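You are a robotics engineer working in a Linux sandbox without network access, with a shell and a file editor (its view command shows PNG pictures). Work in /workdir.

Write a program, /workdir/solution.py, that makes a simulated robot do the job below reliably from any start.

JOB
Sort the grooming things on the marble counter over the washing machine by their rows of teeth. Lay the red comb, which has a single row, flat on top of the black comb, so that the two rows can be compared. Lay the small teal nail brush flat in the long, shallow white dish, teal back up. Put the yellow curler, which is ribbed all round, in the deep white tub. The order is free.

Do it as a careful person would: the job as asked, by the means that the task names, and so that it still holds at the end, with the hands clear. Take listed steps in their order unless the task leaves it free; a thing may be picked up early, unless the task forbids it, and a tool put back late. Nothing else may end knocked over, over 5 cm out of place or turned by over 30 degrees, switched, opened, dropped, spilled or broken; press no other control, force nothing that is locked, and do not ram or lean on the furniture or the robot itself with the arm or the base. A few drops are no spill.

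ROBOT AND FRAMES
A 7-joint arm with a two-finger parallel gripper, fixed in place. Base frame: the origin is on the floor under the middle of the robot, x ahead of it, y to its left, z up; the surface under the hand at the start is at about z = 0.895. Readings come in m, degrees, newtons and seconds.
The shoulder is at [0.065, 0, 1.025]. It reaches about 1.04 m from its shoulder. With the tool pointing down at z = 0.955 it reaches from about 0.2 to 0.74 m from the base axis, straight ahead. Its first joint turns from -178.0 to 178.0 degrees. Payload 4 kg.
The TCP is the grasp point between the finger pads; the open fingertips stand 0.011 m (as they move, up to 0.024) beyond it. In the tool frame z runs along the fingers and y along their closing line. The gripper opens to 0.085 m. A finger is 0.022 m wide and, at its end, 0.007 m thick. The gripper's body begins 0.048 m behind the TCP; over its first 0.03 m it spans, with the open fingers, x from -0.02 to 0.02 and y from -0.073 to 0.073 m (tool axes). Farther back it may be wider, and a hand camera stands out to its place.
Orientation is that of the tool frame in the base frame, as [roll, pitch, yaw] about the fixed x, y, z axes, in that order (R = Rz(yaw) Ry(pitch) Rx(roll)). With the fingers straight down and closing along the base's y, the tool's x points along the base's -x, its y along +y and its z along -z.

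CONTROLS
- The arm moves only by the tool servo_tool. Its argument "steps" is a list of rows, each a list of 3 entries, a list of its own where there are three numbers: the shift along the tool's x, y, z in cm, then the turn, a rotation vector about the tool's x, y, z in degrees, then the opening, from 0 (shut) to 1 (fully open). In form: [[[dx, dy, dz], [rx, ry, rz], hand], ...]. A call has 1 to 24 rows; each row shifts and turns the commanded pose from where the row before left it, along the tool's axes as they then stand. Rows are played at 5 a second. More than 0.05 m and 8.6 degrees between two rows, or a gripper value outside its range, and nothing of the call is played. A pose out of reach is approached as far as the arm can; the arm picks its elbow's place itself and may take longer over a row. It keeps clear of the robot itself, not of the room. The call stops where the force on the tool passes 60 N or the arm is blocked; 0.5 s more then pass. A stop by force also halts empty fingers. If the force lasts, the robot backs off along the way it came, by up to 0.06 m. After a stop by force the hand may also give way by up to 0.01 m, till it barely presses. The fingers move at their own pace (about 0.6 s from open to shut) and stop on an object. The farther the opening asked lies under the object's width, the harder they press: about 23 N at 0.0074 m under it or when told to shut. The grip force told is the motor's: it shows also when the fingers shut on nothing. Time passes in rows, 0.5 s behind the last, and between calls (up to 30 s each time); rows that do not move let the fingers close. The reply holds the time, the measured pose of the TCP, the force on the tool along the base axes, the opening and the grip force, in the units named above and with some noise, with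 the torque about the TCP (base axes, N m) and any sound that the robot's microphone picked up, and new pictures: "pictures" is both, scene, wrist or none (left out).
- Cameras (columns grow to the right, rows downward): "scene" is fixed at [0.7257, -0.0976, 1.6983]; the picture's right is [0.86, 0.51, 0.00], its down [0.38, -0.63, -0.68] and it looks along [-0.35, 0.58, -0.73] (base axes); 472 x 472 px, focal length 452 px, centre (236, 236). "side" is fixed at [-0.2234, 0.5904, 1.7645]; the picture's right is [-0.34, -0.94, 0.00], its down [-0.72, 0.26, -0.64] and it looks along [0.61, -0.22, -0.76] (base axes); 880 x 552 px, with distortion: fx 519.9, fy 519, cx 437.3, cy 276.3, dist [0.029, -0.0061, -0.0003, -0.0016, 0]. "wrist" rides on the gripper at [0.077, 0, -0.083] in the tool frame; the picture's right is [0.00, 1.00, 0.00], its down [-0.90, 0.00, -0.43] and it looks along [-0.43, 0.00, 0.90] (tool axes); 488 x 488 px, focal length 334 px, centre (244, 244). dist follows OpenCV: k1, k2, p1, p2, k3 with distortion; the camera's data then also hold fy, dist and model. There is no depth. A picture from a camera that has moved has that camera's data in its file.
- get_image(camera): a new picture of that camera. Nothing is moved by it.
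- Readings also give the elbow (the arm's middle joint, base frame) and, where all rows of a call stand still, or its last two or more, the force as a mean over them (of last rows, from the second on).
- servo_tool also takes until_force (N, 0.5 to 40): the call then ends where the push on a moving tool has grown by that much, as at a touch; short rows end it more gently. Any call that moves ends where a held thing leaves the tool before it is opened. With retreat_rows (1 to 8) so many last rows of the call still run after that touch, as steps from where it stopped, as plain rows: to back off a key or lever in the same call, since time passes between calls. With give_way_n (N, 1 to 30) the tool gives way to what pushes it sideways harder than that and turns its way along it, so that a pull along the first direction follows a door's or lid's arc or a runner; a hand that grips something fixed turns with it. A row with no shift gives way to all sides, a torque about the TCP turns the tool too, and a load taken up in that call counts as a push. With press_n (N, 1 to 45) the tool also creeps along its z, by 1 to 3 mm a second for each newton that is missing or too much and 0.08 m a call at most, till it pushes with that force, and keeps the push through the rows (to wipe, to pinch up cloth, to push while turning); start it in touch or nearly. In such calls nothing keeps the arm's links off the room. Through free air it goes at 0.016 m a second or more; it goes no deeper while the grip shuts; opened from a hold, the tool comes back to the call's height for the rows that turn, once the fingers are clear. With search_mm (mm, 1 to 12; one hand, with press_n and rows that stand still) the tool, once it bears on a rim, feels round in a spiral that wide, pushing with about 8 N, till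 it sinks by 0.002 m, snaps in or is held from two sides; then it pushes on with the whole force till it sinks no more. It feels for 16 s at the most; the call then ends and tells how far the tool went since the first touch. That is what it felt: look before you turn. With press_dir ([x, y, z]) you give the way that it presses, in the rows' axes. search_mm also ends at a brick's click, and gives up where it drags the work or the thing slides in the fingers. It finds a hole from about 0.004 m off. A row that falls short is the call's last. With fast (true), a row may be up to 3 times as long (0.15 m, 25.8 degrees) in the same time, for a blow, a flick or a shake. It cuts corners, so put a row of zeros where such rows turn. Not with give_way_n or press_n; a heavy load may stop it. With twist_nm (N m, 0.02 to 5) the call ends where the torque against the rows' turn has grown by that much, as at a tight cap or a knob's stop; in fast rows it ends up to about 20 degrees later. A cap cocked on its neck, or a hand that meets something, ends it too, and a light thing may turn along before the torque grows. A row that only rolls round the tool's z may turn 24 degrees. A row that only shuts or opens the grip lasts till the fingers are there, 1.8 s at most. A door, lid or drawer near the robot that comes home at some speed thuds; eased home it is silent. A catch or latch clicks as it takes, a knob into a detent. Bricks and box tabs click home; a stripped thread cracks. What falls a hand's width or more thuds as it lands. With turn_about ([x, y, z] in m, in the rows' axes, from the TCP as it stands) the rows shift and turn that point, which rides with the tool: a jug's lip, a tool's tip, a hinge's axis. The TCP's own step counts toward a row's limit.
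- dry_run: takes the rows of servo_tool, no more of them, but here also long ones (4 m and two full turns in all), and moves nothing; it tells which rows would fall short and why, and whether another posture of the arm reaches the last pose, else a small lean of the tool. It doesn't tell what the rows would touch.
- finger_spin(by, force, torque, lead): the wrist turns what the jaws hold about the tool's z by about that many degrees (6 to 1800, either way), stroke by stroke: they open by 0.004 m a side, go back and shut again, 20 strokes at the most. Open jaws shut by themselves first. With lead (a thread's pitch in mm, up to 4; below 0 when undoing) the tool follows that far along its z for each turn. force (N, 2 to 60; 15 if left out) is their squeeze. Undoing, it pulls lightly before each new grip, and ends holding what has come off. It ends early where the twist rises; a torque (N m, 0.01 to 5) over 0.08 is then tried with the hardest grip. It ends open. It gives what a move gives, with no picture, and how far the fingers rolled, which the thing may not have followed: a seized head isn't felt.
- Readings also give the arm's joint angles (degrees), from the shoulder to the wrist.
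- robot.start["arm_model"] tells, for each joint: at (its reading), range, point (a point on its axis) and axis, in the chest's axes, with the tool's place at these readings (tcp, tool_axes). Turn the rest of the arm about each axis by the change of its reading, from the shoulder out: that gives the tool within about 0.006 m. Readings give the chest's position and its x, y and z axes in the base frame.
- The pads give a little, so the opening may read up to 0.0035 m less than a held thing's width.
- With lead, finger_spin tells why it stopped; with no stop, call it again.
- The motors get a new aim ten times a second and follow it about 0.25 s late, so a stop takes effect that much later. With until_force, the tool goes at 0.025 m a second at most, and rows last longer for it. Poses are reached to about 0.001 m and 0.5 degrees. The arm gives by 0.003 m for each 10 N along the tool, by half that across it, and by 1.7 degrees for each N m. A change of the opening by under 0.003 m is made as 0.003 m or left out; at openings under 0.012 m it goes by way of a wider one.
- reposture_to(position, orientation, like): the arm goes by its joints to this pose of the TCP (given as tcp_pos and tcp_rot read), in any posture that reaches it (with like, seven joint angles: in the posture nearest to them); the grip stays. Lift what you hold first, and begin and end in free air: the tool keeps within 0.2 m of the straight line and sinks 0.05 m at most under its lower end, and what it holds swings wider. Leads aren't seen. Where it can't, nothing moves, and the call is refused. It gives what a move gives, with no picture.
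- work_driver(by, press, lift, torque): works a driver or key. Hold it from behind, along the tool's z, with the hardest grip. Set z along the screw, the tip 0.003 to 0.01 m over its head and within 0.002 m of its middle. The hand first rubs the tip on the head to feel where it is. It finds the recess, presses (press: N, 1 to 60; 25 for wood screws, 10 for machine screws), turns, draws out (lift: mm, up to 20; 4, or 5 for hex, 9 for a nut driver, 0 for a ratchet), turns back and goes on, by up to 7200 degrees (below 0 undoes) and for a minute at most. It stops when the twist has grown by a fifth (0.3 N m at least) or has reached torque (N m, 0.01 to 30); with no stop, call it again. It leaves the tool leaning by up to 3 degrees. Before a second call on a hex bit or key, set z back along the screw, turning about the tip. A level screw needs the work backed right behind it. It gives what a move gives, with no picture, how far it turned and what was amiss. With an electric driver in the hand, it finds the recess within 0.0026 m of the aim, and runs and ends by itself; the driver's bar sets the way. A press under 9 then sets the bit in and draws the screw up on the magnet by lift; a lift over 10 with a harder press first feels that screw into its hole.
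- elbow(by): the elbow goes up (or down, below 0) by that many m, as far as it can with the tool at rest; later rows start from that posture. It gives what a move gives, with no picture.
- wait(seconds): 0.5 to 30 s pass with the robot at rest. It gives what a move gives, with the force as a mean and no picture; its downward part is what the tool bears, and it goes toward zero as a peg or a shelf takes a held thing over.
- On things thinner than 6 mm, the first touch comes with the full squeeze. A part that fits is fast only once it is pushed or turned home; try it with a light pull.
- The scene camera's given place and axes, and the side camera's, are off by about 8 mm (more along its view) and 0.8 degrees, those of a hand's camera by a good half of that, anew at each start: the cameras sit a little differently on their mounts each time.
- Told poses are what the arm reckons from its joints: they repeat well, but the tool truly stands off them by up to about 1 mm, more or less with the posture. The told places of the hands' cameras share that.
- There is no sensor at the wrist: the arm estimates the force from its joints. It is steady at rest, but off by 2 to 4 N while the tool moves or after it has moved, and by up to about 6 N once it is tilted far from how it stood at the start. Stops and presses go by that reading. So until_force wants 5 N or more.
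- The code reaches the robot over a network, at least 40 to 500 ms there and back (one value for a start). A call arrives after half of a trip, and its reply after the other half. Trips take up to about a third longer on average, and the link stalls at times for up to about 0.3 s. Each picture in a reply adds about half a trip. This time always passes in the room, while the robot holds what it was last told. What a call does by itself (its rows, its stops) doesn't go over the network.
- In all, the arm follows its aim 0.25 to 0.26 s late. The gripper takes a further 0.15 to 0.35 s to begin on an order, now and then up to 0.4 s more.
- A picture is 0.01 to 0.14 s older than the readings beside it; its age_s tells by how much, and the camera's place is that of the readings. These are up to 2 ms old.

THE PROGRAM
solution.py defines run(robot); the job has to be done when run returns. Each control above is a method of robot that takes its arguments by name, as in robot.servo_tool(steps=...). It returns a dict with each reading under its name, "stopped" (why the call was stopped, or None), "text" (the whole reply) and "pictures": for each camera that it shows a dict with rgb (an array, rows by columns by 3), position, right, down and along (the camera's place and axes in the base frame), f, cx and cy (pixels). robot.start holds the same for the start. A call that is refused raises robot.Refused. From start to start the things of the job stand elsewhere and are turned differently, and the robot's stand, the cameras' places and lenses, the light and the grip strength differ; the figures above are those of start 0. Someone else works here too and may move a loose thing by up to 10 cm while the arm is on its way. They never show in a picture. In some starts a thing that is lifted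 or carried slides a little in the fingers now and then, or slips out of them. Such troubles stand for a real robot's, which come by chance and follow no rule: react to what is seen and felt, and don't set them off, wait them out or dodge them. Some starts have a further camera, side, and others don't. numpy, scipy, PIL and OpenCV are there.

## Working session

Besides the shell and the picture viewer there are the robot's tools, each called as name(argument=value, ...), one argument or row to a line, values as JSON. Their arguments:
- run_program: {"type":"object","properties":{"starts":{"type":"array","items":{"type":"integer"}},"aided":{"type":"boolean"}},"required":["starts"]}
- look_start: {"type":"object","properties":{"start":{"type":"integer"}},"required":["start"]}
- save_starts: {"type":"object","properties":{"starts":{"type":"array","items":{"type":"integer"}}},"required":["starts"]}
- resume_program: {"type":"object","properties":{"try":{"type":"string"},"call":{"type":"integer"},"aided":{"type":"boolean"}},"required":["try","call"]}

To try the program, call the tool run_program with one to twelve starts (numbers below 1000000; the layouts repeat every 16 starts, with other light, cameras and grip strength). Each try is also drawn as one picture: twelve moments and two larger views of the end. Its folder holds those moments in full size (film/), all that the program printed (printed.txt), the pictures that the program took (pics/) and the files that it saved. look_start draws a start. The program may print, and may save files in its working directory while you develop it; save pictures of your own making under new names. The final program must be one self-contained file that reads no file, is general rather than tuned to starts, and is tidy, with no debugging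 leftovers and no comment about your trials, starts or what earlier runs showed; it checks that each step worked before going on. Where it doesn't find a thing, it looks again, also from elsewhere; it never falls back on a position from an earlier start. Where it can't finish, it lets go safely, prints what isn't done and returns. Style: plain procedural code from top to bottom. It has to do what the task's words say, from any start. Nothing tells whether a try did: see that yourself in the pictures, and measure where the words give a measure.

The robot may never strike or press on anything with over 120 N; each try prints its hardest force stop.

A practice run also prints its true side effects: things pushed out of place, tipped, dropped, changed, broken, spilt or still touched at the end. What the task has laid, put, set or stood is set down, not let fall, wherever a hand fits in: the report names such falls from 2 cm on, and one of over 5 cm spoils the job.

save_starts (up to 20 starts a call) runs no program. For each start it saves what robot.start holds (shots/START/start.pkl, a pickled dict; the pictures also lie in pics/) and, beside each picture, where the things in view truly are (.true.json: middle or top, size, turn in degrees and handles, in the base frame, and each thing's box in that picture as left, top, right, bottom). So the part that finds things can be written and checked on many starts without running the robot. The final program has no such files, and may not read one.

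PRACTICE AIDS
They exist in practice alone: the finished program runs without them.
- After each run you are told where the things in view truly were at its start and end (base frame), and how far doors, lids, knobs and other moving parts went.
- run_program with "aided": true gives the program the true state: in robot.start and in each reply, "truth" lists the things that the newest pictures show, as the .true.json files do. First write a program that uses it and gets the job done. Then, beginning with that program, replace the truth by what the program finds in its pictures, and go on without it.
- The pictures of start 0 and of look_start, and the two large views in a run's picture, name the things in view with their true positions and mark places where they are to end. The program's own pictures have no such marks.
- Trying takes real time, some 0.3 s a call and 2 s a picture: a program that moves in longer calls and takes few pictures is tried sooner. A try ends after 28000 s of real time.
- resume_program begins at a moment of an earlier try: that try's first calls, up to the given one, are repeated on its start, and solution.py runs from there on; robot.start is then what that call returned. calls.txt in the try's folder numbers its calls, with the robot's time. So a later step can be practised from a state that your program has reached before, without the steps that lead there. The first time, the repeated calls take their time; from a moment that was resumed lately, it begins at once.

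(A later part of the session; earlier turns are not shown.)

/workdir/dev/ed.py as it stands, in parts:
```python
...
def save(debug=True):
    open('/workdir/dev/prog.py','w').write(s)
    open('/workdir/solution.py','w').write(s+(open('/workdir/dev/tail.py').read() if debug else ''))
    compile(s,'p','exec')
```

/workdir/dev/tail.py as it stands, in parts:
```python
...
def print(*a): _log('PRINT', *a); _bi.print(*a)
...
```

View /workdir/runs/030_start113/film.png

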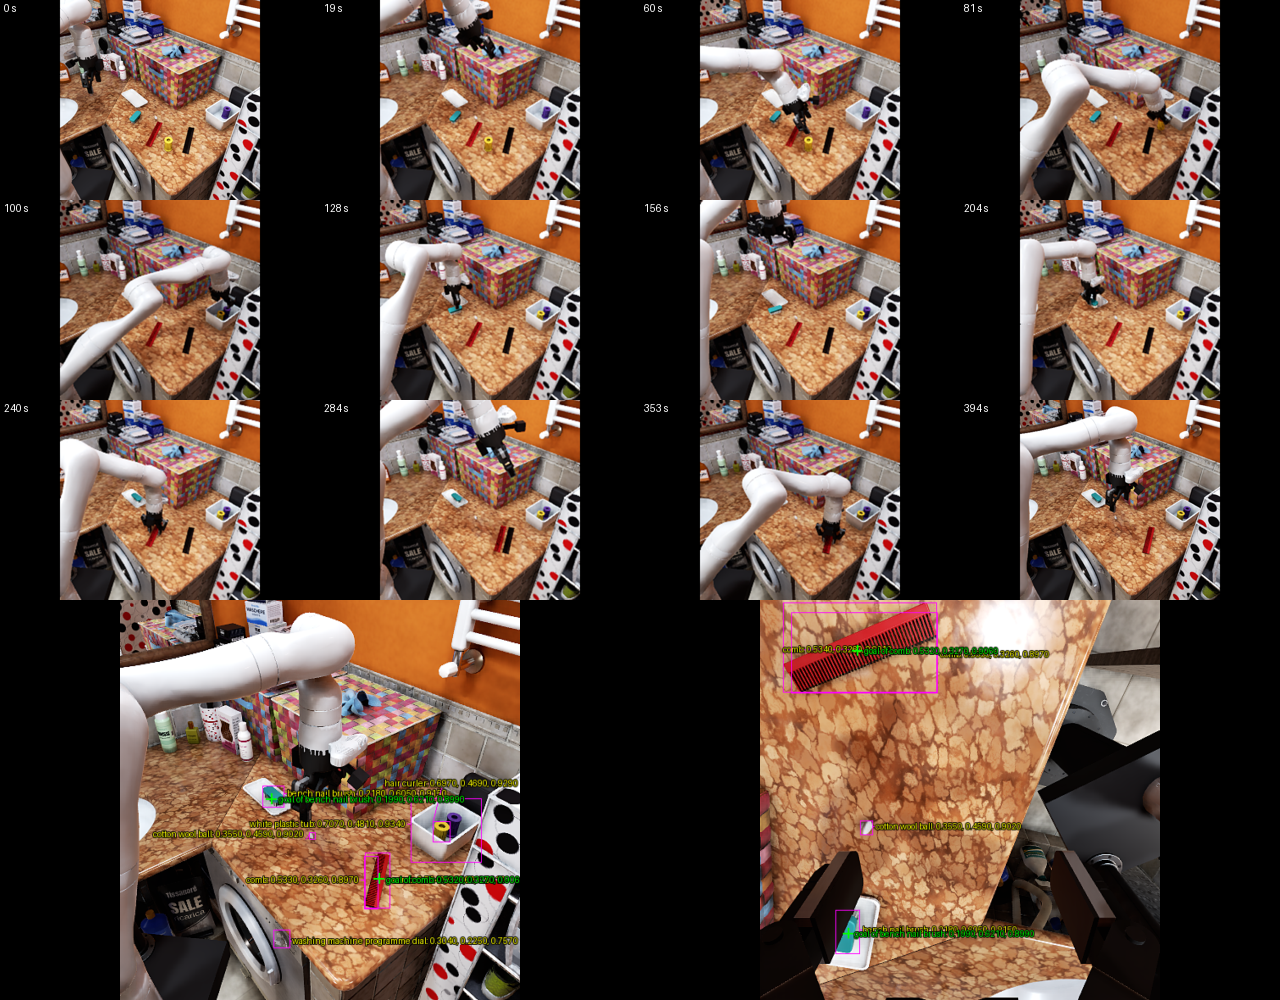

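```bash
cd /workdir; ls runs/030_start113/film | head -20; python - <<'E'
from PIL import Image, ImageDraw
import glob
runs=sorted(glob.glob('runs/030_start*')+glob.glob('runs/031_start*'),key=lambda r:int(r.split('start')[1]))
W=Image.new('RGB',(1600,1600))
for k,r in enumerate(runs):
    f=sorted(p for p in glob.glob(r+'/film/*') if p.endswith(('.png','.jpg')))
    f=[p for p in f if 'wrist' not in p and 'side' not in p] or f
    im=Image.open(f[-1]).convert('RGB').resize((400,400),Image.LANCZOS)
    ImageDraw.Draw(im).text((4,4),r.split('start')[1],fill='cyan')
    W.paste(im,(k%4*400,k//4*400))
print(f[-3:])
W.save('/tmp/ends.png')
E
cmp solution.py dev/prog.py && cp solution.py dev/final_v2_16of16.py; grep -h . runs/03[01]_start*/printed.txt | sort | uniq -c
```

```text
00_0s.png
01_19s.png
02_60s.png
03_81s.png
04_100s.png
05_128s.png
06_156s.png
07_204s.png
08_240s.png
09_284s.png
10_353s.png
11_394s.png
['runs/031_start127/film/09_157s.png', 'runs/031_start127/film/10_188s.png', 'runs/031_start127/film/11_209s.png']
     16 All three things are in their places.
      1 Setback: the brush slipped out of the fingers
      5 Setback: the red comb slipped out of the fingers
```

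View /tmp/ends.png

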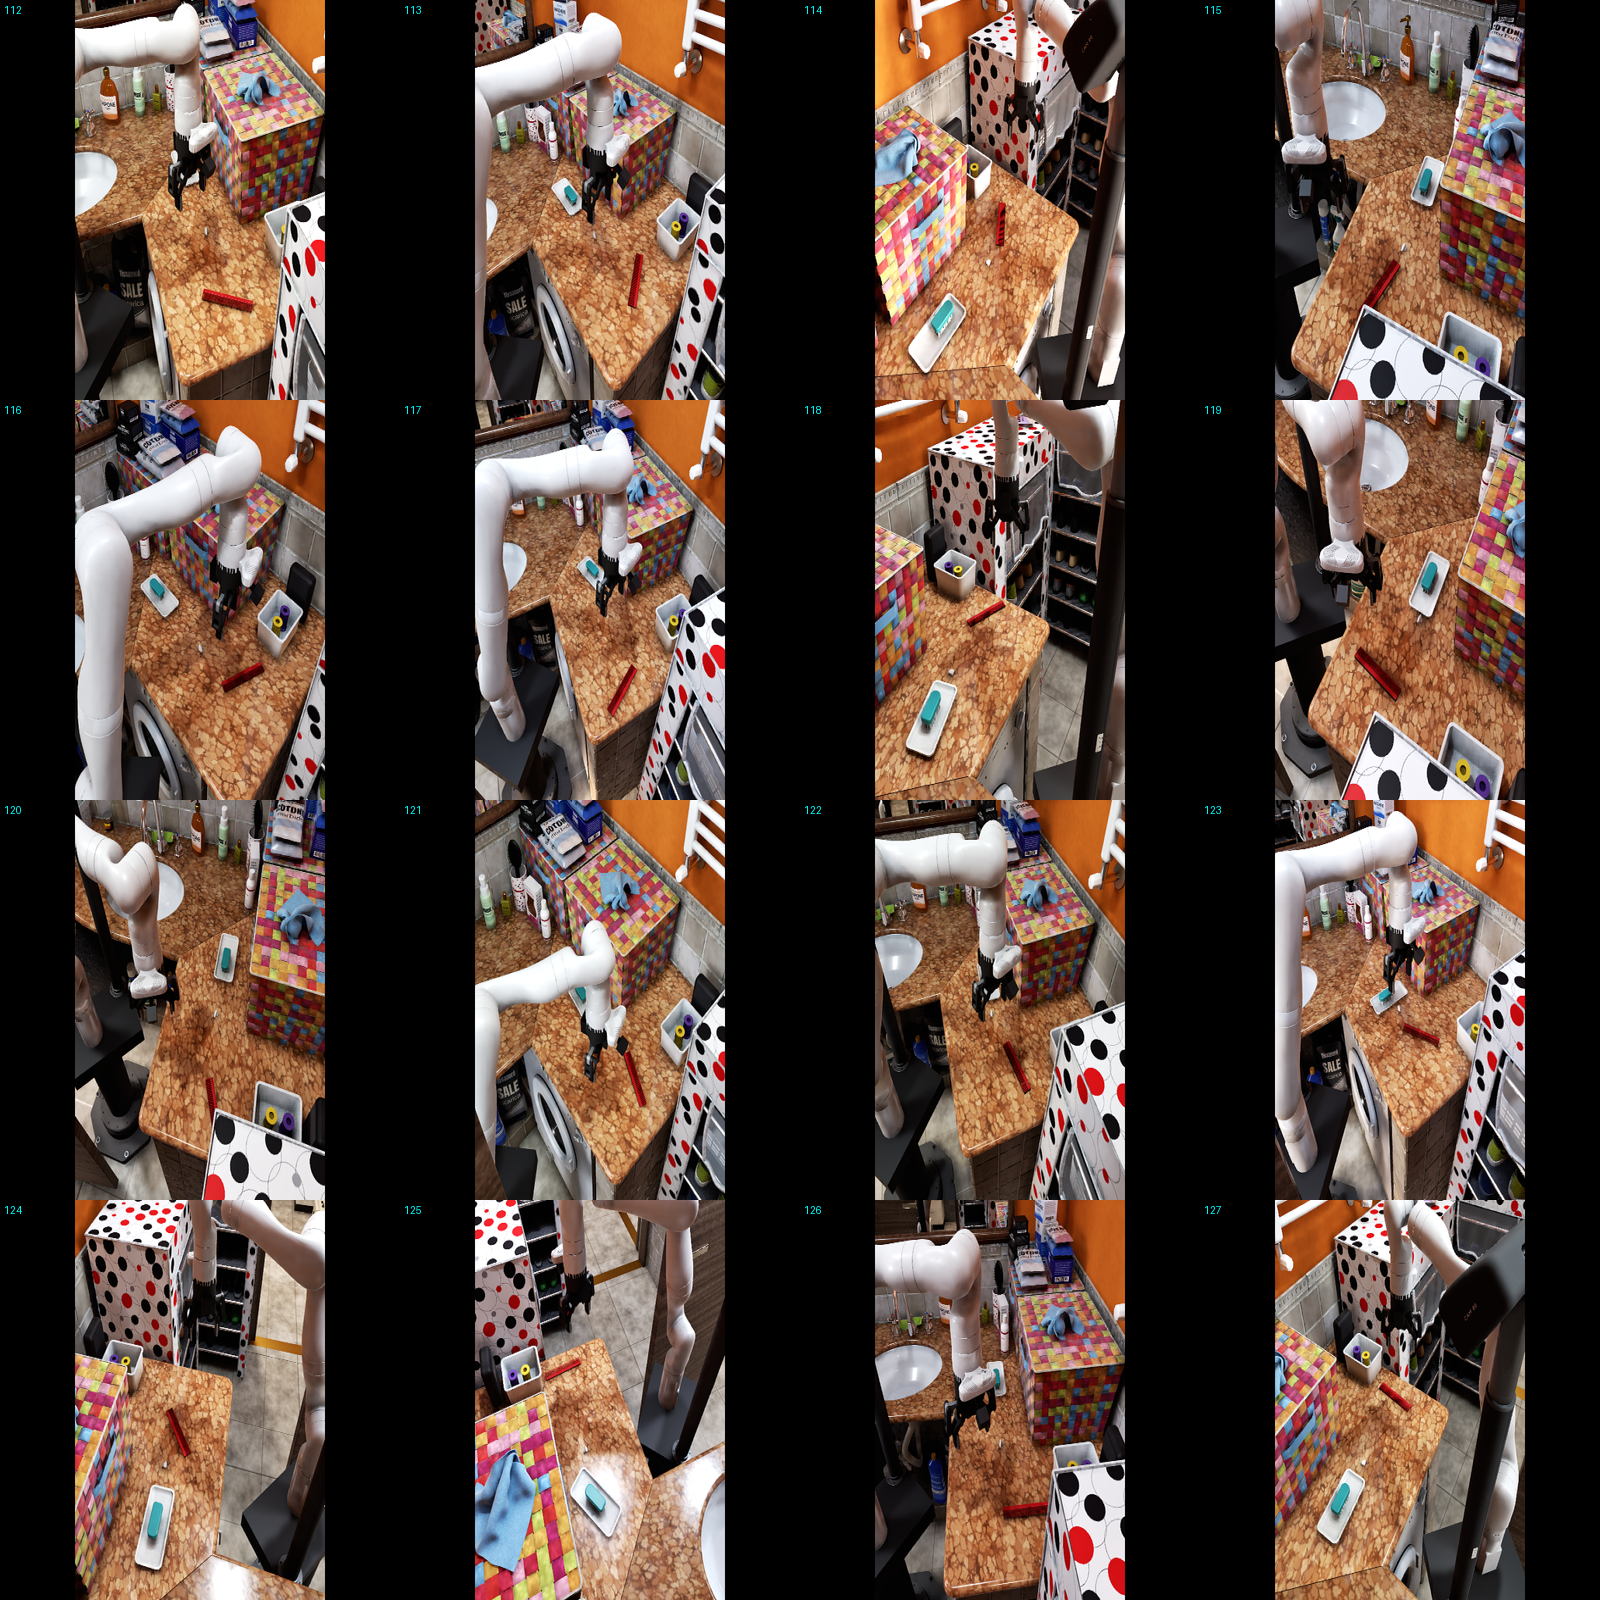

